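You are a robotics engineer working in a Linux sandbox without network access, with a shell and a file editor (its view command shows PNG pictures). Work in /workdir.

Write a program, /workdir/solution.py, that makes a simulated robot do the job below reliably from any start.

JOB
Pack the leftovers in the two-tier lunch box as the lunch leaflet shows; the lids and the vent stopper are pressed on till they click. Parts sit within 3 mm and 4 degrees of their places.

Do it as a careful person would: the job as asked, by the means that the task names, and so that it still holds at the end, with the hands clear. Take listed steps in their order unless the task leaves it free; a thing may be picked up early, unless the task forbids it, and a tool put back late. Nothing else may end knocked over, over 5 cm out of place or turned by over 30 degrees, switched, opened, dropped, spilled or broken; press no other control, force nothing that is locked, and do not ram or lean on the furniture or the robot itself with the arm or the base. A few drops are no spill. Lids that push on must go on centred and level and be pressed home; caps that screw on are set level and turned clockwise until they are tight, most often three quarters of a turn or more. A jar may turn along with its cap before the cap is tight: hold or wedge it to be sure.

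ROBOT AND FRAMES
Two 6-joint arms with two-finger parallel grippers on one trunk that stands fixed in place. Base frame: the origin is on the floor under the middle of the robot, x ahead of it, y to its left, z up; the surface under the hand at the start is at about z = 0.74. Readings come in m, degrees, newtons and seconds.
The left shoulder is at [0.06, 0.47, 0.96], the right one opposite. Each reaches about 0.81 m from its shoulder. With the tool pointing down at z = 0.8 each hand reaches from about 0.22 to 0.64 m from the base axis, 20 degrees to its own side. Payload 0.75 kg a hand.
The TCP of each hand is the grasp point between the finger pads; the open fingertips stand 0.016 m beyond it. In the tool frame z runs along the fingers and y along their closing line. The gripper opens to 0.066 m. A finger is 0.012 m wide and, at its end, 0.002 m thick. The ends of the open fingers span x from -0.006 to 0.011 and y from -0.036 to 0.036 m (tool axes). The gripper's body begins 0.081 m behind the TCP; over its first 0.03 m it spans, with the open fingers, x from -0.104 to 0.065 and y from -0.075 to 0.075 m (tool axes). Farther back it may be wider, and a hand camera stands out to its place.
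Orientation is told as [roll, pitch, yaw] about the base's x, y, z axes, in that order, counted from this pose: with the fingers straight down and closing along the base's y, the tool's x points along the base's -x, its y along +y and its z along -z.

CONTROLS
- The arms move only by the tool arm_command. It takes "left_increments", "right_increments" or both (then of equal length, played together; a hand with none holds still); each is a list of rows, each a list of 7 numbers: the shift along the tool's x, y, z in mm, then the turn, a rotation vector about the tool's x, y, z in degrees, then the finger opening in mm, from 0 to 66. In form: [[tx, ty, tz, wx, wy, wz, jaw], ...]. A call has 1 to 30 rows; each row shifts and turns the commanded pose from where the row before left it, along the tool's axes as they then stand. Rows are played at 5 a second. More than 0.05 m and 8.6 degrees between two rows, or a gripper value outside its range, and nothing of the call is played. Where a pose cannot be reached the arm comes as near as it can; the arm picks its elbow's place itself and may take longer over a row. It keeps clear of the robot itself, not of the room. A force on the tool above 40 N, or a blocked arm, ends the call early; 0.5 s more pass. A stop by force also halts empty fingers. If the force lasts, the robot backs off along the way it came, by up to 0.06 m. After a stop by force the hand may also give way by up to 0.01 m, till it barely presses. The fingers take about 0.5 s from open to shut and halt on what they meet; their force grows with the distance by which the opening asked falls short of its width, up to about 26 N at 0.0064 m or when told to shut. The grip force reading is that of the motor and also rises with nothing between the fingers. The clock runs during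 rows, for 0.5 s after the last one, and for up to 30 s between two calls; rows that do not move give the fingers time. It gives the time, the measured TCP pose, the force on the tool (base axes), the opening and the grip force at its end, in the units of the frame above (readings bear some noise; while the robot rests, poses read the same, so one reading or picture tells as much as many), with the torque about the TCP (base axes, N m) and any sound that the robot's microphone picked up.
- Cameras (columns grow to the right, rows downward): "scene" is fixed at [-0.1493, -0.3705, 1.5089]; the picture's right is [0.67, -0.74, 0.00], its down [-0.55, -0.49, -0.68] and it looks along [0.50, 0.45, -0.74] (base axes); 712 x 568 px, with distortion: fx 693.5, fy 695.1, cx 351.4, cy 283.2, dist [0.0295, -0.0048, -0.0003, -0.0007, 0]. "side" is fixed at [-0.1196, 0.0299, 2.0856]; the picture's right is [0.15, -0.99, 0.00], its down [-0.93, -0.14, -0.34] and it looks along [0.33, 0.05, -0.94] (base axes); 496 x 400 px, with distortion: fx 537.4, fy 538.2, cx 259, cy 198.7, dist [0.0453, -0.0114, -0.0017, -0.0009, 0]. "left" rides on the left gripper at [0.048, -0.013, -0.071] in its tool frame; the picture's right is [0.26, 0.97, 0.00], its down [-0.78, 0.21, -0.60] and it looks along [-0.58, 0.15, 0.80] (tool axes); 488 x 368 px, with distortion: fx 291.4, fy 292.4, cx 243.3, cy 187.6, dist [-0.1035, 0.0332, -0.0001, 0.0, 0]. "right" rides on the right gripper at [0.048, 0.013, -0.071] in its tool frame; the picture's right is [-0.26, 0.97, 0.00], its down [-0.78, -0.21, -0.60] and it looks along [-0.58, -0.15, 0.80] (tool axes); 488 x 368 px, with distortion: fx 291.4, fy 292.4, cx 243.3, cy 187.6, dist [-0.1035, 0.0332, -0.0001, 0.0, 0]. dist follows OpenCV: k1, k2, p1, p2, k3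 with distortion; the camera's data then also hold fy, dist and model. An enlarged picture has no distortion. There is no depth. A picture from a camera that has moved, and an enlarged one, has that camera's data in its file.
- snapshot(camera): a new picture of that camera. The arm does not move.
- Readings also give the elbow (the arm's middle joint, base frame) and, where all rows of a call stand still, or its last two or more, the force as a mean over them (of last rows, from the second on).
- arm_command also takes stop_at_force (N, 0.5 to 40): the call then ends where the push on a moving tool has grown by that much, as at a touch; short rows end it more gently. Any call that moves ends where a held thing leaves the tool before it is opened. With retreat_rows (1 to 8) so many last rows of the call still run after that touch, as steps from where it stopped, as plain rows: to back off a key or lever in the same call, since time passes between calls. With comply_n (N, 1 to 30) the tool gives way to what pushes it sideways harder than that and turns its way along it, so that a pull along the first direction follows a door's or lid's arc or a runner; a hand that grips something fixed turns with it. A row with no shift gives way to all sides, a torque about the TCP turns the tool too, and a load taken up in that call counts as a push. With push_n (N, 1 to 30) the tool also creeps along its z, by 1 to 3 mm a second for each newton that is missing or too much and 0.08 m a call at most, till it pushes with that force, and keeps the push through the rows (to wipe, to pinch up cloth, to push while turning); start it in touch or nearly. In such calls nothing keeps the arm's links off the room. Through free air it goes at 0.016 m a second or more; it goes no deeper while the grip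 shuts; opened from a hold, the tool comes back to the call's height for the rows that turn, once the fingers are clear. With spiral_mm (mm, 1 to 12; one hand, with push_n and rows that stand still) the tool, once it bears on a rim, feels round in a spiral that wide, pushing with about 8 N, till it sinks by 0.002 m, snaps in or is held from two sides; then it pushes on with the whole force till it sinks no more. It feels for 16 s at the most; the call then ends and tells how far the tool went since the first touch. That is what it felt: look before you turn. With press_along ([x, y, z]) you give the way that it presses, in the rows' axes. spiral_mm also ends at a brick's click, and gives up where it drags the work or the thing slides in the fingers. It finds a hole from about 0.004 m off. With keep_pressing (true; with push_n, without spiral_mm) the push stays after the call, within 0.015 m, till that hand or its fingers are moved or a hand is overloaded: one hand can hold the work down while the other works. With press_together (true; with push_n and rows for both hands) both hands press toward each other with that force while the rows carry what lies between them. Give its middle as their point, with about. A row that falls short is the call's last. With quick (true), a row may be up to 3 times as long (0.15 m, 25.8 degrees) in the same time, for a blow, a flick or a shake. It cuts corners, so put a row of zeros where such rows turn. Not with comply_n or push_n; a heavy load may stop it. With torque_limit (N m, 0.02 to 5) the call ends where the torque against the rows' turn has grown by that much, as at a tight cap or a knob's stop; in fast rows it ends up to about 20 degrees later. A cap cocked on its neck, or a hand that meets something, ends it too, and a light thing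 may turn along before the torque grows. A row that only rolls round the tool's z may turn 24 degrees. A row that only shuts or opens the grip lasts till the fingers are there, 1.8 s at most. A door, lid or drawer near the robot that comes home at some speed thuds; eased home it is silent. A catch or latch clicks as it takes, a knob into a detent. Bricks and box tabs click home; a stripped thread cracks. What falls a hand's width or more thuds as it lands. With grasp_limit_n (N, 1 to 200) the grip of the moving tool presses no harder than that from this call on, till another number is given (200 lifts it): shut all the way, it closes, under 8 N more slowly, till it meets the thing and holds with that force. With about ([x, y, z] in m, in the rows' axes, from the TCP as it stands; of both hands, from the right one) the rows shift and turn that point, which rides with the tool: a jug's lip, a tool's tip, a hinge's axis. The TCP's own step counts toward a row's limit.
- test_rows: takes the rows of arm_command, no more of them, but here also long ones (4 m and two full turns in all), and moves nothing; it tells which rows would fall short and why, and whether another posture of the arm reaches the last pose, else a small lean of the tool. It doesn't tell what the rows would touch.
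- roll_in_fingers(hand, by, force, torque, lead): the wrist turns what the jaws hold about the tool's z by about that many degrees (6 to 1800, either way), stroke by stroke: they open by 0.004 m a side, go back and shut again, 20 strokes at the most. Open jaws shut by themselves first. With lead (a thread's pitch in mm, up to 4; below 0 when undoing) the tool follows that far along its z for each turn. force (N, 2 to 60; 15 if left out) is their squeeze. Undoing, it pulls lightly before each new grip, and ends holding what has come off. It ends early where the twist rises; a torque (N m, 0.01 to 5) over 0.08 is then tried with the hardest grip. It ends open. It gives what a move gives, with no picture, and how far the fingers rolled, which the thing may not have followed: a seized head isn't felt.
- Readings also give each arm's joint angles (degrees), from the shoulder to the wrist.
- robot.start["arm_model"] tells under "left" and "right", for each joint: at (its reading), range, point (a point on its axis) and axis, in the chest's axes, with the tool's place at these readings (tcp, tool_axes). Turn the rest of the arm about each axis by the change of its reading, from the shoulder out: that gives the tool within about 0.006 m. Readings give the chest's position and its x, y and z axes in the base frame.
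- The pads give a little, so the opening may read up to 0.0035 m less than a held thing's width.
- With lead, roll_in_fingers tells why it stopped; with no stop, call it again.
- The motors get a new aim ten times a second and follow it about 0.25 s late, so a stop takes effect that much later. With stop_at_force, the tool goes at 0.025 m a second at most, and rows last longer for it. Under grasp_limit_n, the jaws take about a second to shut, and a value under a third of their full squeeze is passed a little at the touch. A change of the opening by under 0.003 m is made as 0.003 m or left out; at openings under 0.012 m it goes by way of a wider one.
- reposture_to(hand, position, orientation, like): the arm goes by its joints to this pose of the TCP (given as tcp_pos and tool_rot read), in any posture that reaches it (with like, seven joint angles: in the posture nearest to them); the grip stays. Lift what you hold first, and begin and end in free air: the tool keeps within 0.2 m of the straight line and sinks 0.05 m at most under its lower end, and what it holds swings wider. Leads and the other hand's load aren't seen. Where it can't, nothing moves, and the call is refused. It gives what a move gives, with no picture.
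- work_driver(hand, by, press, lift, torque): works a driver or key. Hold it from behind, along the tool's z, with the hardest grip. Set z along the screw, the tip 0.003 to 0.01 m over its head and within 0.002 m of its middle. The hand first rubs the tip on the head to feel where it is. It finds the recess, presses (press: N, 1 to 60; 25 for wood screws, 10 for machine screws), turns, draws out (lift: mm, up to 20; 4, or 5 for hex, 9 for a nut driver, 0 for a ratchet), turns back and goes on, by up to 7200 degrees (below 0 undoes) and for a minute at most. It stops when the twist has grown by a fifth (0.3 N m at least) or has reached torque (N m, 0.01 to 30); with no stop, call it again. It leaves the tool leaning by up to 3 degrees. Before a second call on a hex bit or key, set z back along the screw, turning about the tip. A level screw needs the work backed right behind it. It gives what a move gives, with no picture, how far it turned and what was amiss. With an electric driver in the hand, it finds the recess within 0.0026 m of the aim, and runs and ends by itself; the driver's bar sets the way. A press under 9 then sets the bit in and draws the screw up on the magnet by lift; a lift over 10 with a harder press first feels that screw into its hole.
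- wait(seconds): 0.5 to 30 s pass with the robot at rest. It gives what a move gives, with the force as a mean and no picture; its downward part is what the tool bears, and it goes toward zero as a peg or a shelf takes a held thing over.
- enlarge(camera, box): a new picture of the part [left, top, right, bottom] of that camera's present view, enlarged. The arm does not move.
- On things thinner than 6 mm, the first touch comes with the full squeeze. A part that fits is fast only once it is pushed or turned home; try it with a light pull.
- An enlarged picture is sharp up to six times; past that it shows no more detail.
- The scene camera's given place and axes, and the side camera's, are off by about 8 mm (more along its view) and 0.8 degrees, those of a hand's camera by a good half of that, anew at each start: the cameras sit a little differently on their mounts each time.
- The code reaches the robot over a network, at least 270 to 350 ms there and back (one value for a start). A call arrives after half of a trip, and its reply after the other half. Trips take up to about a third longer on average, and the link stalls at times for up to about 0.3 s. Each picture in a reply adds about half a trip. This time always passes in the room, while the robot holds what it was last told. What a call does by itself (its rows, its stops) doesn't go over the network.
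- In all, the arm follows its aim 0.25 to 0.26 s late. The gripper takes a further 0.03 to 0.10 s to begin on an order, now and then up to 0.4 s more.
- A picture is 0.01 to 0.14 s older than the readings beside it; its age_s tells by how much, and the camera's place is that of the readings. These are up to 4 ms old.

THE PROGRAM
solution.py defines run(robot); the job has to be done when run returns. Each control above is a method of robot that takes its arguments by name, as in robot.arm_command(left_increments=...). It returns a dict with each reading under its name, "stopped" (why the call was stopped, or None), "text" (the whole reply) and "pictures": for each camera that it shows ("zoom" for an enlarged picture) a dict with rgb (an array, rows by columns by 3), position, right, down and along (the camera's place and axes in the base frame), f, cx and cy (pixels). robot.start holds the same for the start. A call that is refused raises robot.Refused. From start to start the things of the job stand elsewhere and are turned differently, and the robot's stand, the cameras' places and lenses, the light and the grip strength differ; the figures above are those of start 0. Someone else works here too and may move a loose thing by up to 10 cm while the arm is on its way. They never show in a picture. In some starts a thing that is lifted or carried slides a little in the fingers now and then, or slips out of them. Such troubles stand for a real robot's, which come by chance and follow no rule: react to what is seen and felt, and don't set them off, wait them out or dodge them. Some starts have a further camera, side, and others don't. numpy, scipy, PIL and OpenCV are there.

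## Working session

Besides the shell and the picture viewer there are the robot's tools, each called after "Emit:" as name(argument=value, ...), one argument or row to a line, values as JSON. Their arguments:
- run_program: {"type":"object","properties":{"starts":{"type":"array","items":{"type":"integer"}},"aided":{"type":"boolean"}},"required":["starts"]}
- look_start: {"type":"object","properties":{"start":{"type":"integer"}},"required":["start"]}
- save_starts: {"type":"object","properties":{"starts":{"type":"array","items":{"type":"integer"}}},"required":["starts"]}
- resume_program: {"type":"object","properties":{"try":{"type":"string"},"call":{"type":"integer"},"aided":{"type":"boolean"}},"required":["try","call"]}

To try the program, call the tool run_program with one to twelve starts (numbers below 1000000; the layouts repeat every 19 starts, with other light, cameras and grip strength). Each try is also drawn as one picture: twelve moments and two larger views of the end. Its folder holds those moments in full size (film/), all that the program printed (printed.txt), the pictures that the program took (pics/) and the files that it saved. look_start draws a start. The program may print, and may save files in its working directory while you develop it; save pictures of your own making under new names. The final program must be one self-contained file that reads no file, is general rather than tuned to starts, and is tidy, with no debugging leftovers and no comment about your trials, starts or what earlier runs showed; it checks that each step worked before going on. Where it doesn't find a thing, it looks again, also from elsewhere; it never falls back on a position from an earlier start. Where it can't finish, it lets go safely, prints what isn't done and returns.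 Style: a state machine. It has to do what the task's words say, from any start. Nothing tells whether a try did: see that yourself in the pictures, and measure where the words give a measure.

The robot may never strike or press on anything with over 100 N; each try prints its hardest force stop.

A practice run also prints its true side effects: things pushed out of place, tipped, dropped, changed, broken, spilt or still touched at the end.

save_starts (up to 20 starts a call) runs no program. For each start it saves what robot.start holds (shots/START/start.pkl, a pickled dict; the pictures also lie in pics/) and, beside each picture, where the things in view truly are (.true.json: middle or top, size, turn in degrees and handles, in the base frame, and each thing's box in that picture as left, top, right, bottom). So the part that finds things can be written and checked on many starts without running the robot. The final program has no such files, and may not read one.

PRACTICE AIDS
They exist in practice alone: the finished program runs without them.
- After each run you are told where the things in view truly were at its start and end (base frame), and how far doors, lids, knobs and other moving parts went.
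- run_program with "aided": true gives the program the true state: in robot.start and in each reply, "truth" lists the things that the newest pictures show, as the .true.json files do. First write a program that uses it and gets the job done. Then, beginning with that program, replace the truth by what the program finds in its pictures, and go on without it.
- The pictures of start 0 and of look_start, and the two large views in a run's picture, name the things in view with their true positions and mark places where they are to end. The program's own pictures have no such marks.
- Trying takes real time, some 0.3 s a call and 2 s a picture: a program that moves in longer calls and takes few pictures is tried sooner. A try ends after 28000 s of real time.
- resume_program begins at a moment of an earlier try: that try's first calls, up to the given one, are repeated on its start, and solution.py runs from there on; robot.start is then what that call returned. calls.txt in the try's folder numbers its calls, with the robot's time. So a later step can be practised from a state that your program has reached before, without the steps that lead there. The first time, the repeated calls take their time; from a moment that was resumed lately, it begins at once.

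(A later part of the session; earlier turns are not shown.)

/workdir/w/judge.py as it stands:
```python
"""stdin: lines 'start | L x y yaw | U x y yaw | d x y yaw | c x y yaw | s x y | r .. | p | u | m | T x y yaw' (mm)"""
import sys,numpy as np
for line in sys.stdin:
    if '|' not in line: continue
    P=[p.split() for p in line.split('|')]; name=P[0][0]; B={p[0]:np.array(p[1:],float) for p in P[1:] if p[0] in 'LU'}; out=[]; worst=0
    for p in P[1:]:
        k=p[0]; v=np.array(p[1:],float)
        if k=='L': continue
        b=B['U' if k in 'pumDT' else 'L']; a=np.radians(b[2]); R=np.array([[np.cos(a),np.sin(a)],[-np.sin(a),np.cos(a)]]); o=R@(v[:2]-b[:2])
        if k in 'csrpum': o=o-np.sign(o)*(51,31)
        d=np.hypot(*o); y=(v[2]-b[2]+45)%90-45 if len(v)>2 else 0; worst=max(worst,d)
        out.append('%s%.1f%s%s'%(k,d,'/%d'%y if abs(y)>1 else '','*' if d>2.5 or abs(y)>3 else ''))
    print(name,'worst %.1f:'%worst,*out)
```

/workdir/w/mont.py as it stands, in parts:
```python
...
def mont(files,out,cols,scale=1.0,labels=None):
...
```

```bash
cd /workdir && python3 w/judge.py <<'EOF'
1010|L 405 137 -91|U 406 137 -91|d 406 137 -91|c 437 188 -91|s 438 187|r 436 86|p 436 187|u 436 85|m 434 85|D 407 137 -91|c 375 188 -92|s 374 188|r 373 87|p 376 188|u 374 86|m 373 87
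1011|L 328 89 -89|U 328 89 -89|d 328 89 -89|c 358 141 -88|s 359 142|r 359 38|p 358 142|u 359 39|m 359 40|D 327 90 -89|c 296 141 -90|s 297 141|r 298 39|p 296 140|u 297 38|T 328 89 -89
1012|L 395 120 -90|U 394 119 -90|D 394 119 -89|c 428 170 -90|s 427 169|r 427 69|p 363 169|u 366 67|d 394 120 -89|c 366 169 -88|s 365 168|r 366 67|p 426 170|u 427 69|T 394 119 -90
1013|L 380 130 -92|U 380 129 88|D 380 130 -92|c 414 179 -92|s 414 179|r 409 77|p 413 179|u 410 77|m 409 77|d 381 130 -92|c 351 183 -91|s 351 182|r 347 81|p 351 182|u 347 79|T 380 129 -92
1014|L 431 223 -93|U 431 224 87|D 431 224 -93|c 465 274 -92|s 465 272|r 460 171|p 464 274|m 459 171|d 431 224 -93|c 402 276 -94|s 403 275|r 399 174|p 403 276|u 398 174|m 397 173|T 431 224 -93
1015|L 375 117 -92|U 374 117 -92|d 375 117 -92|c 409 167 -91|s 408 166|r 404 64|p 407 168|u 342 67|m 405 65|D 374 118 -92|c 345 168 -93|s 345 167|r 342 67|p 345 170|u 405 66|m 342 67
1016|L 384 106 -179|U 384 106 1|D 383 105 -179|c 333 73 -1|s 334 71|r 436 77|p 332 73|u 435 75|d 385 105 -179|c 333 136 0|s 334 136|r 434 138|p 330 136|u 434 138|T 384 106 1
1017|L 397 130 -90|U 398 131 -90|d 397 131 -90|c 429 181 -89|s 429 181|r 428 79|p 428 182|u 366 80|m 430 79|D 398 131 -90|c 366 181 -91|s 367 181|r 367 80|p 366 182|u 429 80|m 366 80
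1018|L 469 89 -98|U 468 90 -98|D 468 90 -97|c 508 135 -97|s 507 134|r 495 34|p 505 136|u 431 43|m 492 34|d 468 89 -98|c 445 142 -98|s 446 142|r 432 41|p 444 144|u 492 34|m 431 43
1019|L 386 7 174|U 387 7 -6|D 387 7 -6|c 332 -20 -6|s 332 -19|r 434 -29|p 332 -18|u 440 31|m 435 -27|d 386 6 174|c 338 43 -6|s 338 43|r 440 33|p 338 43|u 435 -28|m 441 31
EOF
cat runs/031_start1010/printed.txt; tail -150 runs/031_start1010/calls.txt | cut -c1-170 | awk 'NR%1==0' | tail -60; ls runs/031_start1010 runs/031_start1010/film; ls runs/031_start1010/pics | tail -5
```

```text
1010 worst 2.2: U1.0 d1.0 c0.6 s1.2 r1.0 p1.9 u0.5 m2.2 D1.0 c0.5 s1.0 r0.5 p0.5 u0.6 m1.2
1011 worst 1.8: U0.0 d0.0 c0.5 s1.7 r1.0 p1.5 u1.0 m1.7 D1.4 c1.6 s1.8 r1.5 p0.6 u1.0 T0.0
1012 worst 3.2: U1.4 D0.0 c2.2 s2.2 r1.0 p1.0 u3.2* d1.0 c2.8/2* s3.2* r2.8* p1.0 u2.2 T0.0
1013 worst 1.5: U1.0 D1.0 c1.5 s1.5 r1.0 p0.3 u0.8 m0.2 d1.0 c1.0 s0.2 r0.9 p1.0 u0.3 T0.0
1014 worst 1.7: U1.0 D0.0 c1.7 s0.5 r0.9 p0.9 m0.5 d1.0 c0.8 s0.6 r1.7 p0.6 u0.9 m1.7 T0.0
1015 worst 2.2: U1.0 d0.0 c1.2 s0.9 r1.0 p1.1 u0.8 m1.8 D1.0 c1.3 s2.2 r0.3 p1.0 u2.1 m0.8
1016 worst 3.1: U0.0 D1.4 c1.2/-2 s3.1* r1.2 p1.9 u1.0 d1.4 c0.5 s1.5 r0.5 p2.5 u0.5 T0.0
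1017 worst 1.4: U1.4 d1.0 c1.0 s1.0 r0.0 p1.0 u1.0 m1.4 D0.0 c0.0 s1.0 r1.4 p1.0 u0.0 m1.0
1018 worst 2.4: U1.4 D0.0 c1.2 s1.2 r2.4 p0.8 u1.1 m1.2 d1.0 c1.9 s1.9 r2.0 p0.9 u1.2 m1.1
1019 worst 2.2: U1.0 D0.0 c1.5 s0.5 r0.5 p1.2 u1.8 m2.2 d1.0 c0.5 s0.5 r0.5 p1.5 u1.3 m1.5
Not done: vent stopper
1461 2928.2 s arm_command
1462 2930.1 s arm_command
1463 2932.4 s arm_command
1464 2934.2 s arm_command
1465 2938.4 s arm_command
1466 2938.7 s enlarge
1467 2941.7 s arm_command
1468 2942.1 s enlarge
1469 2943.8 s arm_command
1470 2945.8 s arm_command
1471 2947.9 s arm_command
1472 2949.9 s arm_command
1473 2952.2 s arm_command
1474 2953.6 s arm_command
1475 2957.7 s arm_command
1476 2958.0 s test_rows
1477 2958.4 s test_rows
1478 2963.6 s arm_command
1479 2964.0 s enlarge
1480 2966.9 s arm_command
1481 2967.2 s enlarge
1482 2972.7 s arm_command
1483 2973.1 s enlarge
1484 2975.9 s arm_command
1485 2976.3 s enlarge
1486 2977.8 s arm_command
1487 2979.6 s arm_command
1488 2981.9 s arm_command
1489 2983.8 s arm_command
1490 2985.7 s arm_command
1491 2987.9 s arm_command
1492 2990.2 s arm_command
1493 2995.8 s arm_command
1494 2996.1 s enlarge
1495 2999.0 s arm_command
1496 2999.3 s enlarge
1497 3001.6 s arm_command
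1498 3003.4 s arm_command
1499 3005.3 s arm_command
1500 3007.1 s arm_command
1501 3009.2 s arm_command
1502 3011.0 s arm_command
1503 3012.4 s arm_command
1504 3014.7 s arm_command
1505 3016.3 s arm_command
1506 3019.2 s arm_command
1507 3019.6 s enlarge
1508 3022.4 s arm_command
1509 3022.7 s enlarge
1510 3024.4 s arm_command
1511 3026.4 s arm_command
1512 3028.3 s arm_command
1513 3030.2 s arm_command
1514 3032.2 s arm_command
1515 3034.2 s arm_command
1516 3036.5 s arm_command
1517 3037.9 s arm_command
1518 3042.9 s arm_command
1519 3045.2 s arm_command
1520 3047.5 s arm_command
runs/031_start1010:
calls.txt
film
film.png
pics
printed.txt
solution.py

runs/031_start1010/film:
00_0s.png
01_63s.png
02_187s.png
03_293s.png
04_451s.png
05_693s.png
06_1060s.png
07_1308s.png
08_1610s.png
09_1984s.png
10_2710s.png
11_3048s.png
984_zoom.png
992_zoom.json
992_zoom.png
994_zoom.json
994_zoom.png
```

View /workdir/runs/031_start1010/film.png

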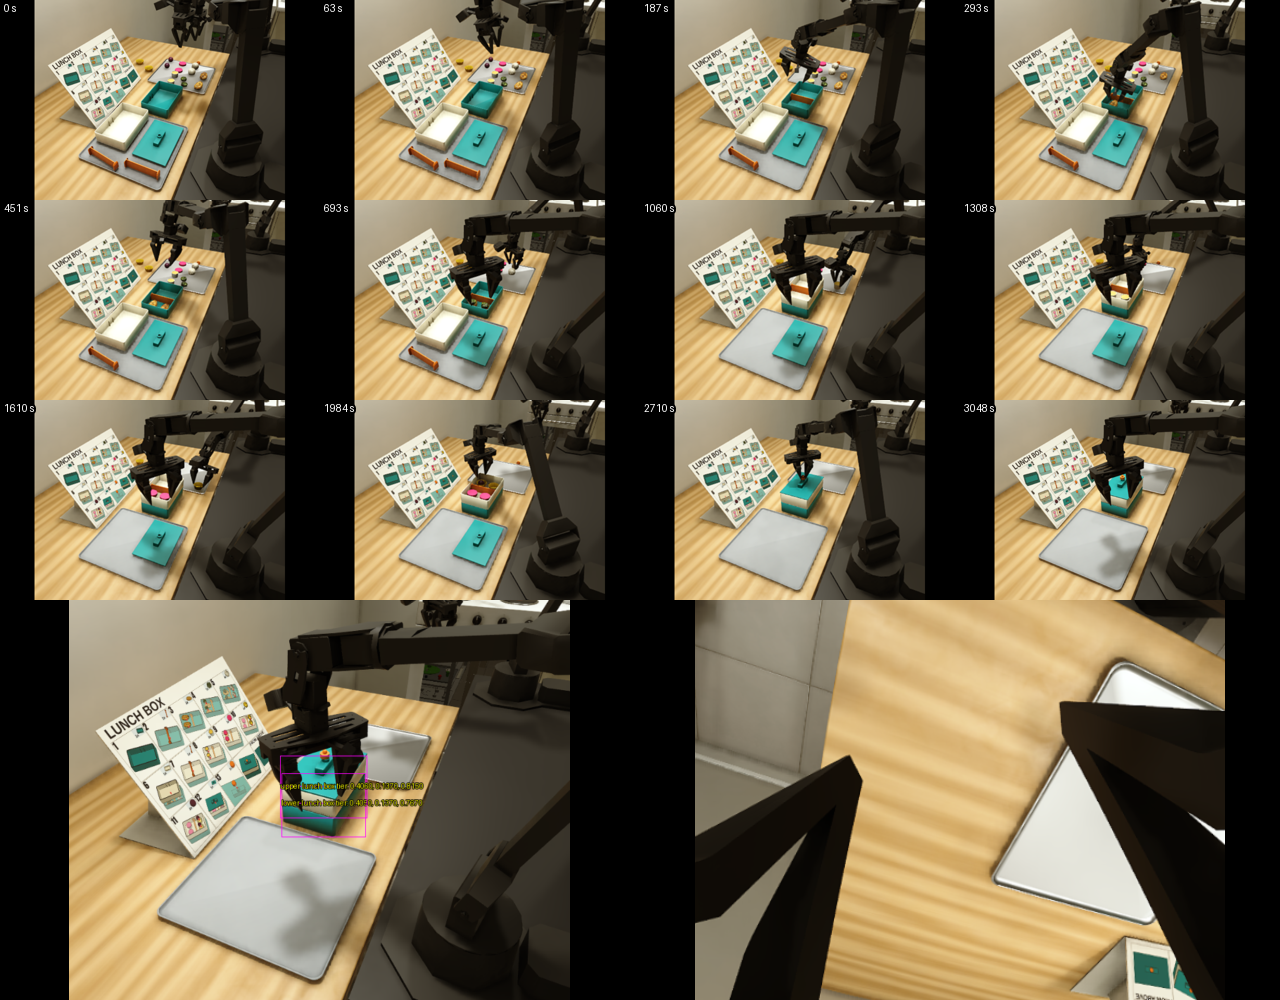

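```bash
cd /workdir && cat w/mont.py; ls runs/031_start1010/pics/*.png | sed 's/.*\///' | sort -n | tail -52 | tr '\n' ' '; echo; awk '$1>1290' runs/031_start1010/calls.txt | awk '{printf "%s:%s ", $1, substr($4,1,1)}'
```

```text
import sys, cv2, numpy as np
def mont(files,out,cols,scale=1.0,labels=None):
    ims=[cv2.imread(f) for f in files]
    ims=[cv2.resize(i,None,fx=scale,fy=scale,interpolation=cv2.INTER_AREA if scale<1 else cv2.INTER_CUBIC) for i in ims]
    h=max(i.shape[0] for i in ims); w=max(i.shape[1] for i in ims)
    rows=(len(ims)+cols-1)//cols
    M=np.zeros((rows*h,cols*w,3),np.uint8)
    for k,i in enumerate(ims):
        i=i.copy()
        cv2.putText(i,(labels[k] if labels else files[k][-28:]),(3,14),0,0.45,(0,0,0),3)
        cv2.putText(i,(labels[k] if labels else files[k][-28:]),(3,14),0,0.45,(255,255,255),1)
        M[k//cols*h:k//cols*h+i.shape[0],k%cols*w:k%cols*w+i.shape[1]]=i
    cv2.imwrite(out,M)
if __name__=='__main__':
    mont(sys.argv[4:],sys.argv[1],int(sys.argv[2]),float(sys.argv[3]))
1343_zoom.png 1345_zoom.png 1359_zoom.png 1361_zoom.png 1370_zoom.png 1372_zoom.png 1374_zoom.png 1376_zoom.png 1385_zoom.png 1387_zoom.png 1395_zoom.png 1397_zoom.png 1408_zoom.png 1410_zoom.png 1412_zoom.png 1414_zoom.png 1423_zoom.png 1425_zoom.png 1436_zoom.png 1438_zoom.png 1447_zoom.png 1449_zoom.png 1451_zoom.png 1453_zoom.png 1460_zoom.png 1462_zoom.png 1470_zoom.png 1472_zoom.png 1480_zoom.png 1482_zoom.png 1484_zoom.png 1486_zoom.png 1493_zoom.png 1496_zoom.png 1504_zoom.png 1506_zoom.png 1514_zoom.png 1516_zoom.png 1518_zoom.png 1520_zoom.png 1527_zoom.png 1529_zoom.png 1537_zoom.png 1539_zoom.png 1550_zoom.png 1552_zoom.png 1554_zoom.png 1556_zoom.png 1565_zoom.png 1567_zoom.png 1579_zoom.png 1581_zoom.png 
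1291:a 1292:e 1293:a 1294:a 1295:a 1296:a 1297:a 1298:a 1299:a 1300:a 1301:e 1302:a 1303:e 1304:a 1305:e 1306:a 1307:e 1308:a 1309:a 1310:a 1311:a 1312:a 1313:a 1314:a 1315:a 1316:e 1317:a 1318:e 1319:a 1320:a 1321:a 1322:a 1323:a 1324:a 1325:a 1326:e 1327:a 1328:e 1329:a 1330:a 1331:a 1332:a 1333:a 1334:a 1335:a 1336:a 1337:a 1338:a 1339:e 1340:a 1341:e 1342:a 1343:e 1344:a 1345:e 1346:a 1347:a 1348:a 1349:a 1350:a 1351:a 1352:a 1353:e 1354:a 1355:e 1356:a 1357:a 1358:a 1359:a 1360:a 1361:a 1362:a 1363:a 1364:a 1365:a 1366:e 1367:a 1368:e 1369:a 1370:a 1371:a 1372:a 1373:a 1374:a 1375:a 1376:a 1377:e 1378:a 1379:e 1380:a 1381:e 1382:a 1383:e 1384:a 1385:a 1386:a 1387:a 1388:a 1389:a 1390:e 1391:a 1392:e 1393:a 1394:a 1395:a 1396:a 1397:a 1398:a 1399:a 1400:e 1401:a 1402:e 1403:a 1404:a 1405:a 1406:a 1407:a 1408:a 1409:a 1410:e 1411:a 1412:e 1413:a 1414:e 1415:a 1416:e 1417:a 1418:a 1419:a 1420:a 1421:a 1422:a 1423:e 1424:a 1425:e 1426:a 1427:a 1428:a 1429:a 1430:a 1431:a 1432:a 1433:e 1434:a 1435:e 1436:a 1437:a 1438:a 1439:a 1440:a 1441:a 1442:a 1443:e 1444:a 1445:e 1446:a 1447:e 1448:a 1449:e 1450:a 1451:a 1452:a 1453:a 1454:a 1455:a 1456:e 1457:a 1458:e 1459:a 1460:a 1461:a 1462:a 1463:a 1464:a 1465:a 1466:e 1467:a 1468:e 1469:a 1470:a 1471:a 1472:a 1473:a 1474:a 1475:a 1476:t 1477:t 1478:a 1479:e 1480:a 1481:e 1482:a 1483:e 1484:a 1485:e 1486:a 1487:a 1488:a 1489:a 1490:a 1491:a 1492:a 1493:a 1494:e 1495:a 1496:e 1497:a 1498:a 1499:a 1500:a 1501:a 1502:a 1503:a 1504:a 1505:a 1506:a 1507:e 1508:a 1509:e 1510:a 1511:a 1512:a 1513:a 1514:a 1515:a 1516:a 1517:a 1518:a 1519:a 1520:a 
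```

```bash
cd /workdir && F=$(ls runs/031_start1010/pics/*.png | sed 's/.*\///' | sort -n | tail -66 | head -36 | sed 's#^#runs/031_start1010/pics/#'); python3 w/mont.py w/m1.png 6 0.5 $F;  F=$(ls runs/031_start1010/pics/*.png | sed 's/.*\///' | sort -n | tail -30 | sed 's#^#runs/031_start1010/pics/#'); python3 w/mont.py w/m2.png 6 0.5 $F; python3 -c "
import cv2; print(cv2.imread('w/m1.png').shape)"
```

```text
(1116, 1464, 3)
```

View /workdir/w/m1.png

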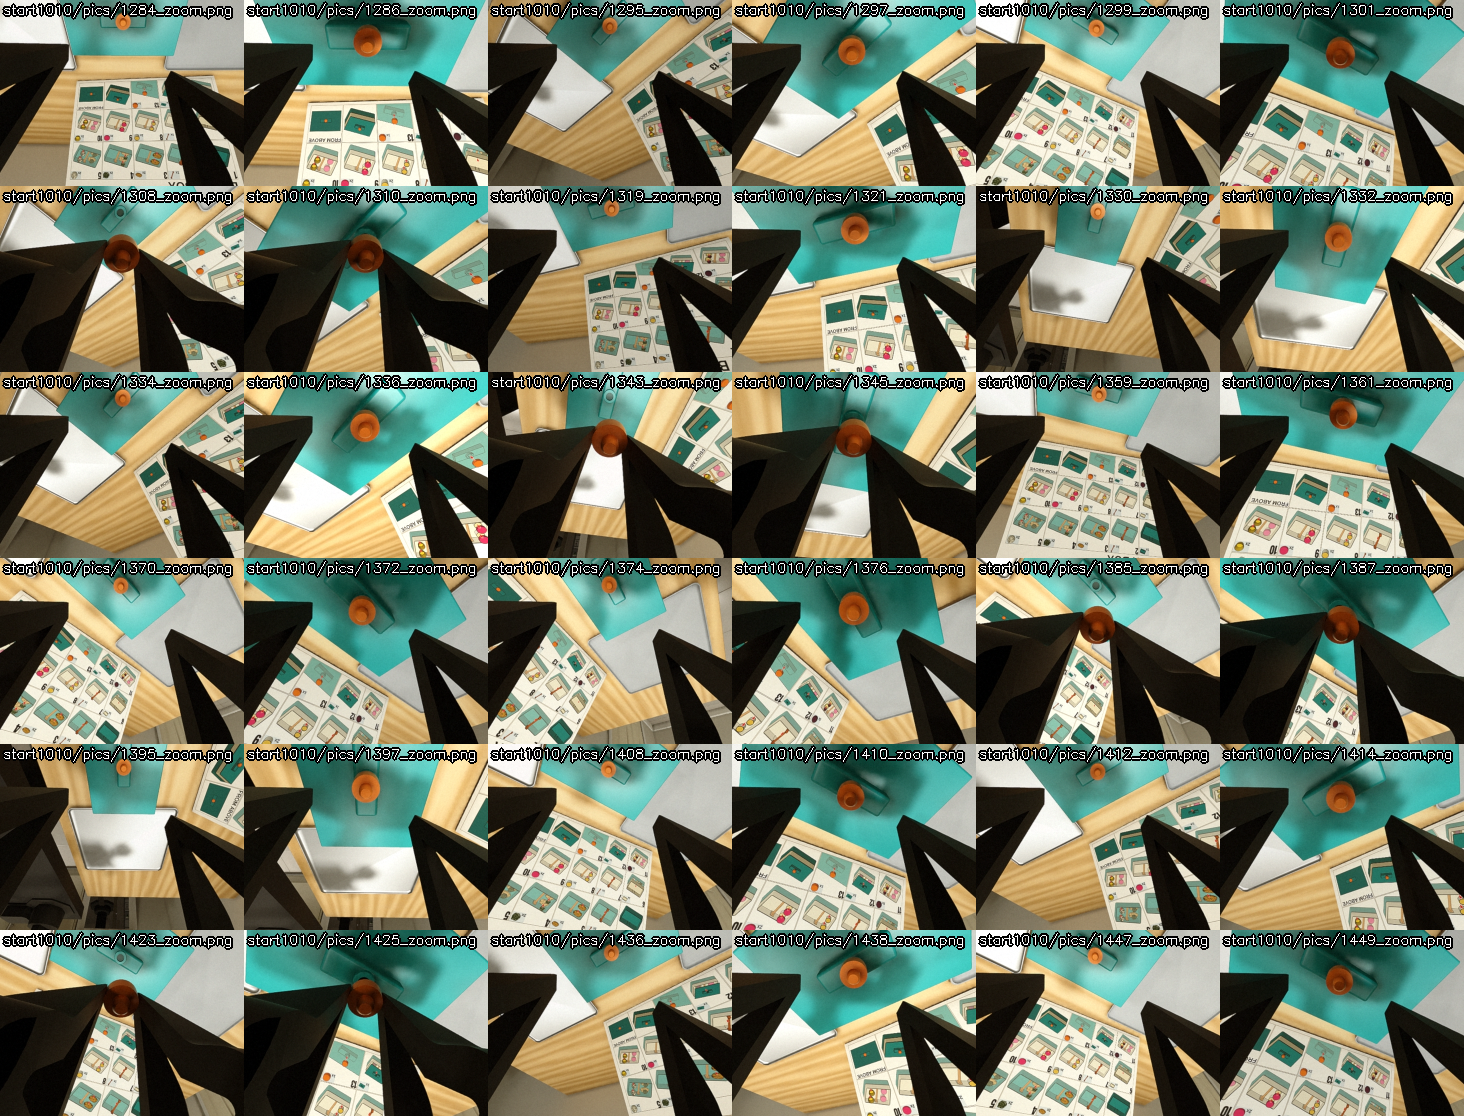

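View /workdir/w/m2.png

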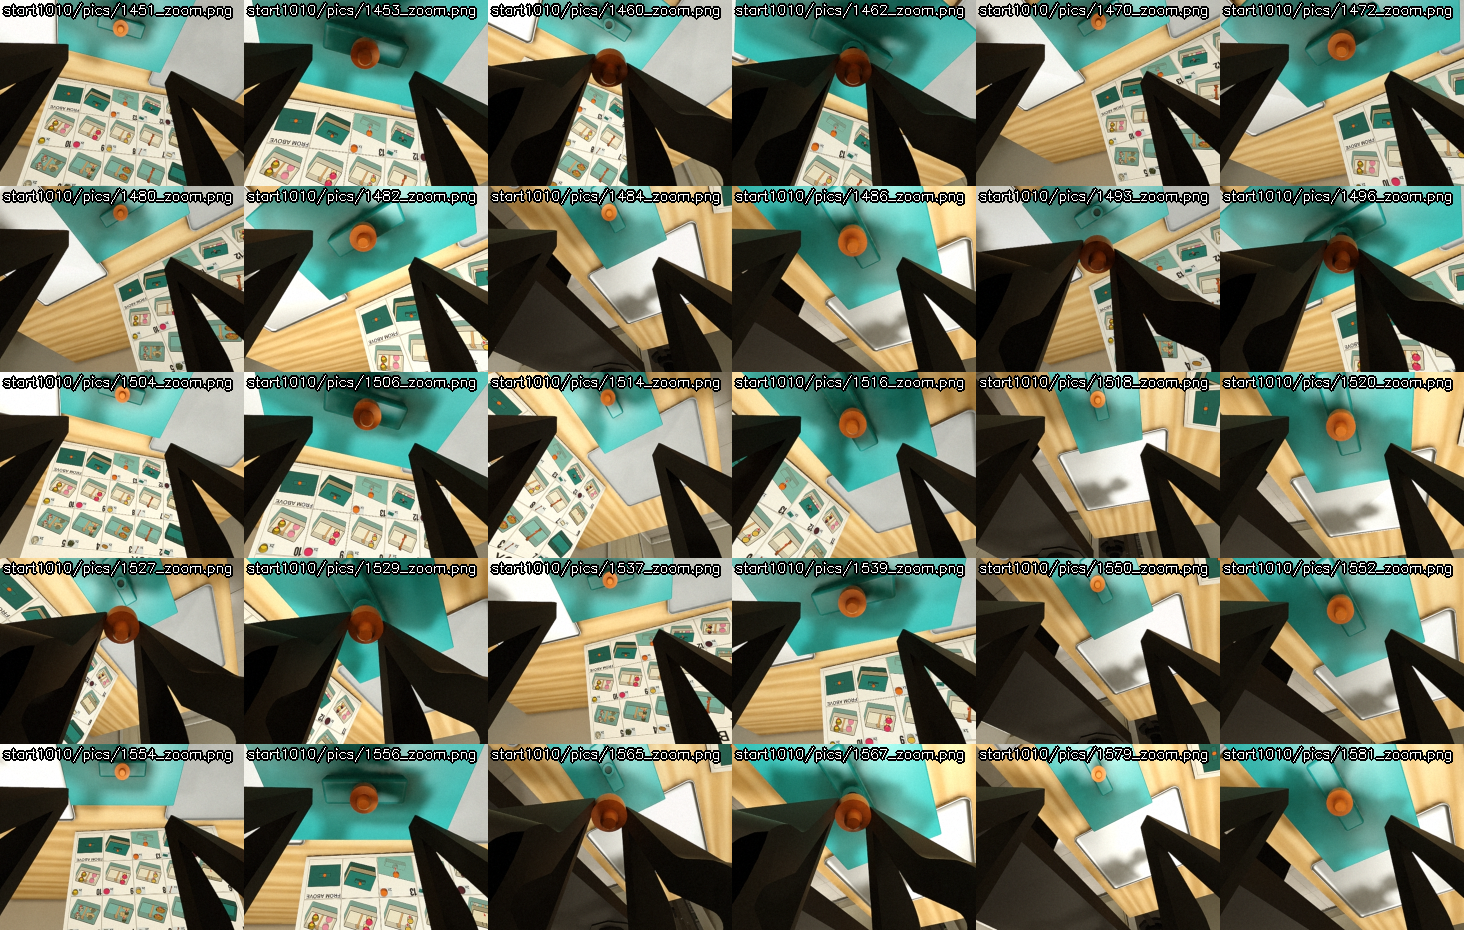

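```bash
cd /workdir && F=$(ls runs/031_start1010/pics/*.png | sed 's/.*\///' | sort -n | tail -90 | head -24 | sed 's#^#runs/031_start1010/pics/#'); python3 w/mont.py w/m1.png 4 0.75 $F
```

```text
(no output)
```

View /workdir/w/m1.png

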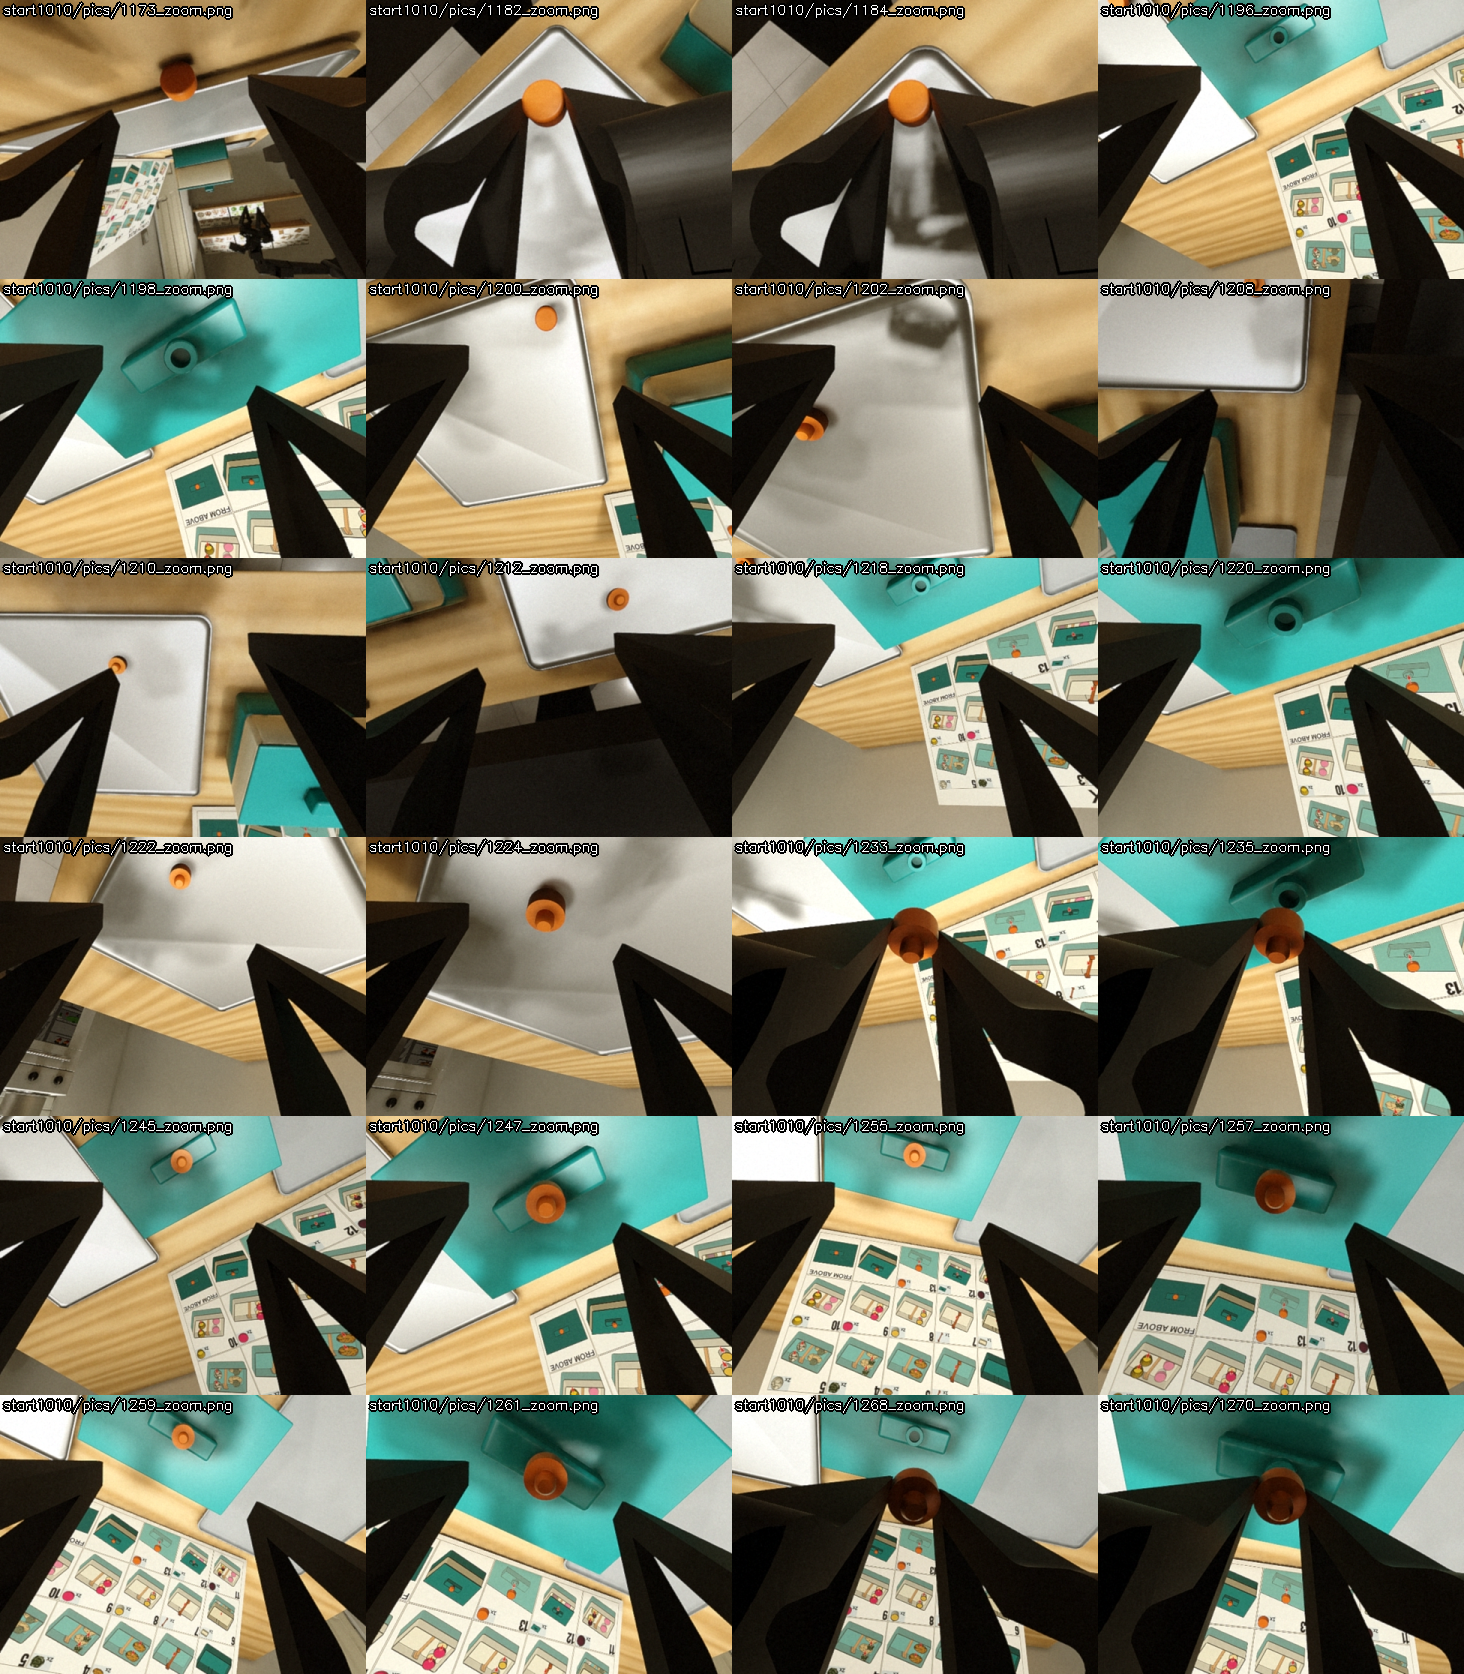

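```bash
cd /workdir; ls runs/031_start1012/pics/*.png | wc -l; for s in 1012 1013 1016; do awk '{print $4}' runs/031_start$s/calls.txt | sort | uniq -c | tr '\n' ' '; echo; grep -n reposture runs/031_start$s/calls.txt; done; F=$(ls runs/031_start1012/pics/*.png | sed 's/.*\///' | sort -n | awk 'NR>18 && NR%4==0' | sed 's#^#runs/031_start1012/pics/#'); python3 - $F <<'EOF'
import sys; sys.path.insert(0,'w')
from mont import mont
F=sys.argv[1:]
mont(F,'w/m1.png',12,0.3,[f.split('/')[-1].split('_')[0] for f in F])
EOF
```

```text
345
   1381 arm_command     341 enlarge       6 reposture_to     381 test_rows 
1:1 1.9 s reposture_to
2:2 3.7 s reposture_to
303:303 529.7 s reposture_to
383:383 651.2 s reposture_to
459:459 728.4 s reposture_to
644:644 1076.9 s reposture_to
    939 arm_command     256 enlarge       3 reposture_to     156 test_rows 
1:1 2.0 s reposture_to
2:2 3.9 s reposture_to
474:474 938.0 s reposture_to
    897 arm_command     254 enlarge       2 reposture_to     391 test_rows 
1:1 1.9 s reposture_to
2:2 3.8 s reposture_to
```

View /workdir/w/m1.png

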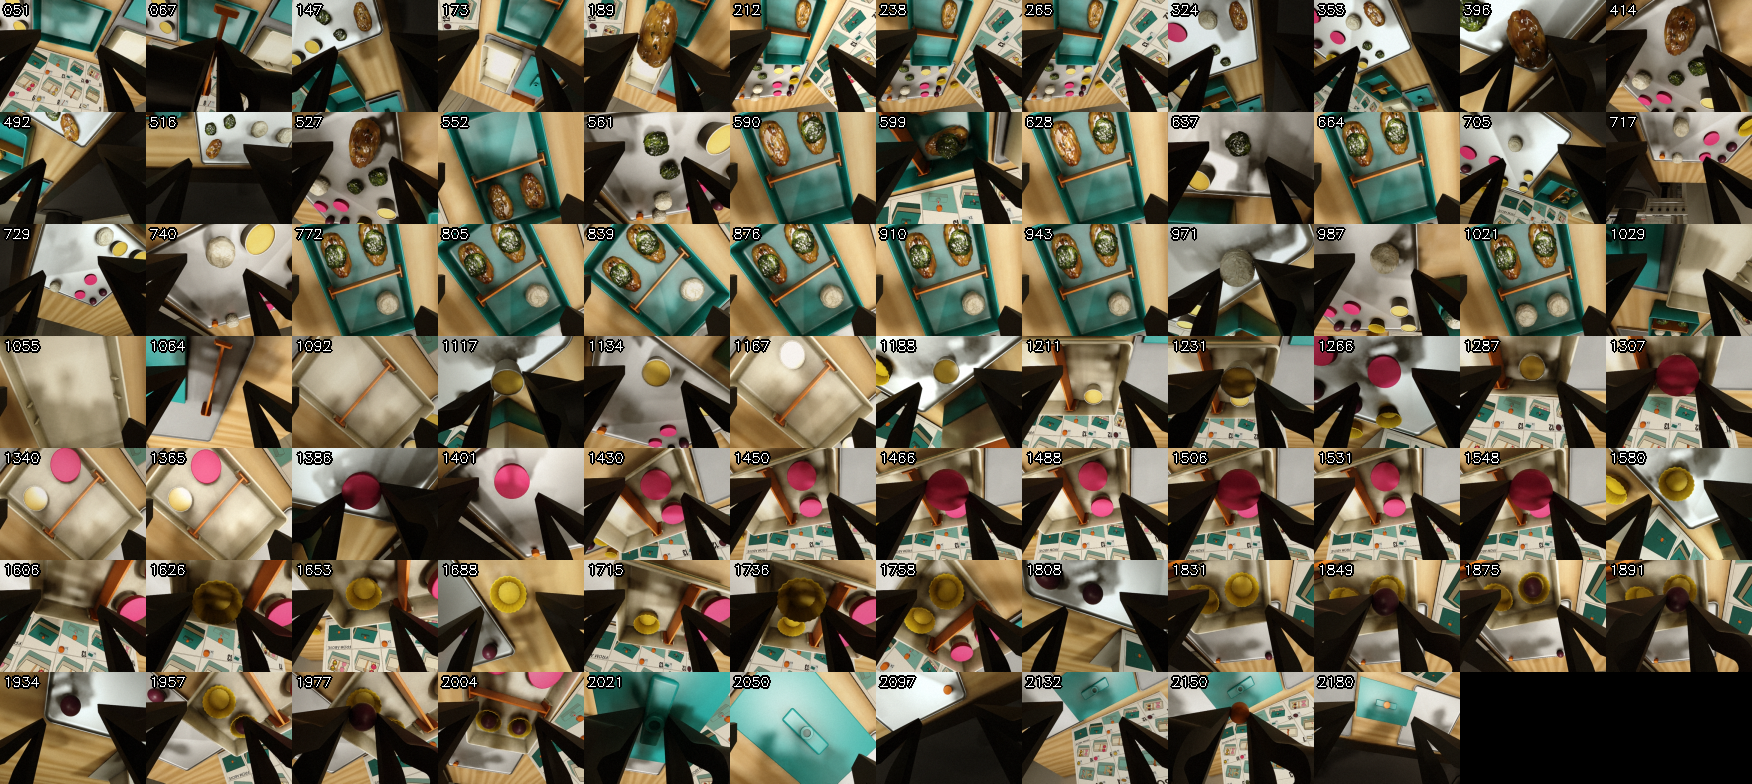

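```bash
cd /workdir && sed -n '440,490p' runs/031_start1013/calls.txt | awk '{printf "%s:%s:%s ", $1, $2, substr($4,1,1)}'; echo; cat > w/calls.py <<'EOF'
"""python3 w/calls.py run first last [cols scale] -> montage of the pictures taken between two calls"""
import sys,glob; sys.path.insert(0,'w')
from mont import mont
run,a,b=sys.argv[1],int(sys.argv[2]),int(sys.argv[3])
E=[int(l.split()[0]) for l in open(run+'/calls.txt') if 'enlarge' in l]
P=sorted(glob.glob(run+'/pics/*_zoom.png'),key=lambda f:int(f.split('/')[-1].split('_')[0]))
S=[(n,f) for n,f in zip(E,P) if a<=n<=b]
mont([f for n,f in S],'w/m1.png',int(sys.argv[4]) if len(sys.argv)>4 else 4,float(sys.argv[5]) if len(sys.argv)>5 else .75,[str(n) for n,f in S])
print(len(E),len(P),len(S))
EOF
python3 w/calls.py runs/031_start1013 440 500
```

```text
440:874.9:a 441:875.2:e 442:878.3:a 443:878.6:e 444:881.2:a 445:883.1:a 446:885.1:a 447:887.2:a 448:889.3:a 449:891.4:a 450:893.3:a 451:895.2:a 452:897.1:a 453:899.0:a 454:900.8:a 455:902.7:a 456:904.1:a 457:907.2:a 458:908.4:a 459:912.6:a 460:912.9:e 461:913.6:e 462:916.9:a 463:917.3:e 464:920.3:a 465:920.6:e 466:924.9:a 467:925.3:e 468:928.4:a 469:928.7:e 470:930.7:a 471:932.7:a 472:934.9:a 473:936.9:a 474:938.0:r 475:940.5:a 476:941.9:a 477:945.6:a 478:946.0:e 479:949.3:a 480:949.6:e 481:953.8:a 482:954.2:e 483:957.3:a 484:957.6:e 485:959.6:a 486:961.7:a 487:963.6:a 488:966.0:a 489:967.5:a 490:969.8:a 
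256 256 14
```

View /workdir/w/m1.png

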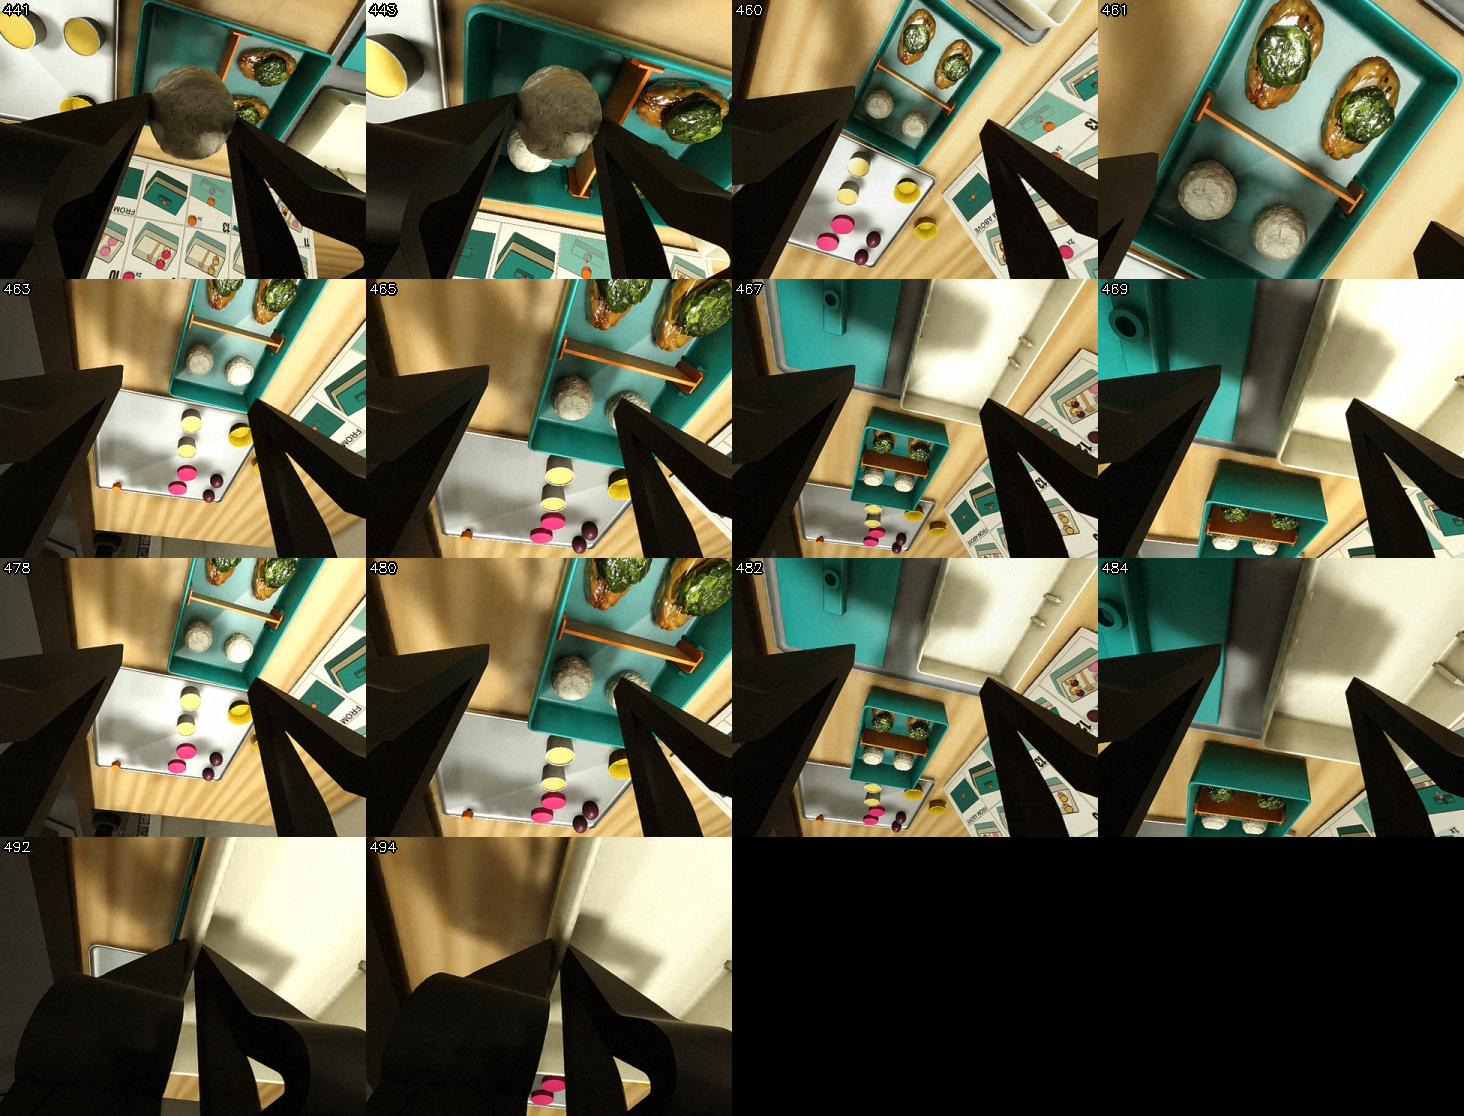

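```bash
cd /workdir && ls w/*.py | grep -v '/t[0-9]' | tr '\n' ' '; echo; cat w/rep.py 2>/dev/null | head -70; grep -l "series.pkl" w/*.py | tr '\n' ' '
```

```text
w/base.py w/boot.py w/calls.py w/col.py w/cu.py w/data.py w/ed1.py w/ed2.py w/ev.py w/evs.py w/fin.py w/fing.py w/fing2.py w/fr.py w/fr2.py w/fr3.py w/fr4.py w/fr5.py w/fr6.py w/fr7.py w/judge.py w/lib.py w/mont.py w/mos.py w/ov.py w/panel.py w/planes.py w/plot.py w/rect.py w/series.py w/shp.py w/sim.py w/study.py w/study2.py w/study3.py 
w/series.py w/t25.py w/t66.py w/t75.py w/t82.py 
```

Emit:
save_starts(
  starts=[1010],
)

```text
shots/1010: start.pkl, pics/000_scene.true.json, pics/000_right.true.json, pics/000_left.true.json, pics/000_side.true.json
```

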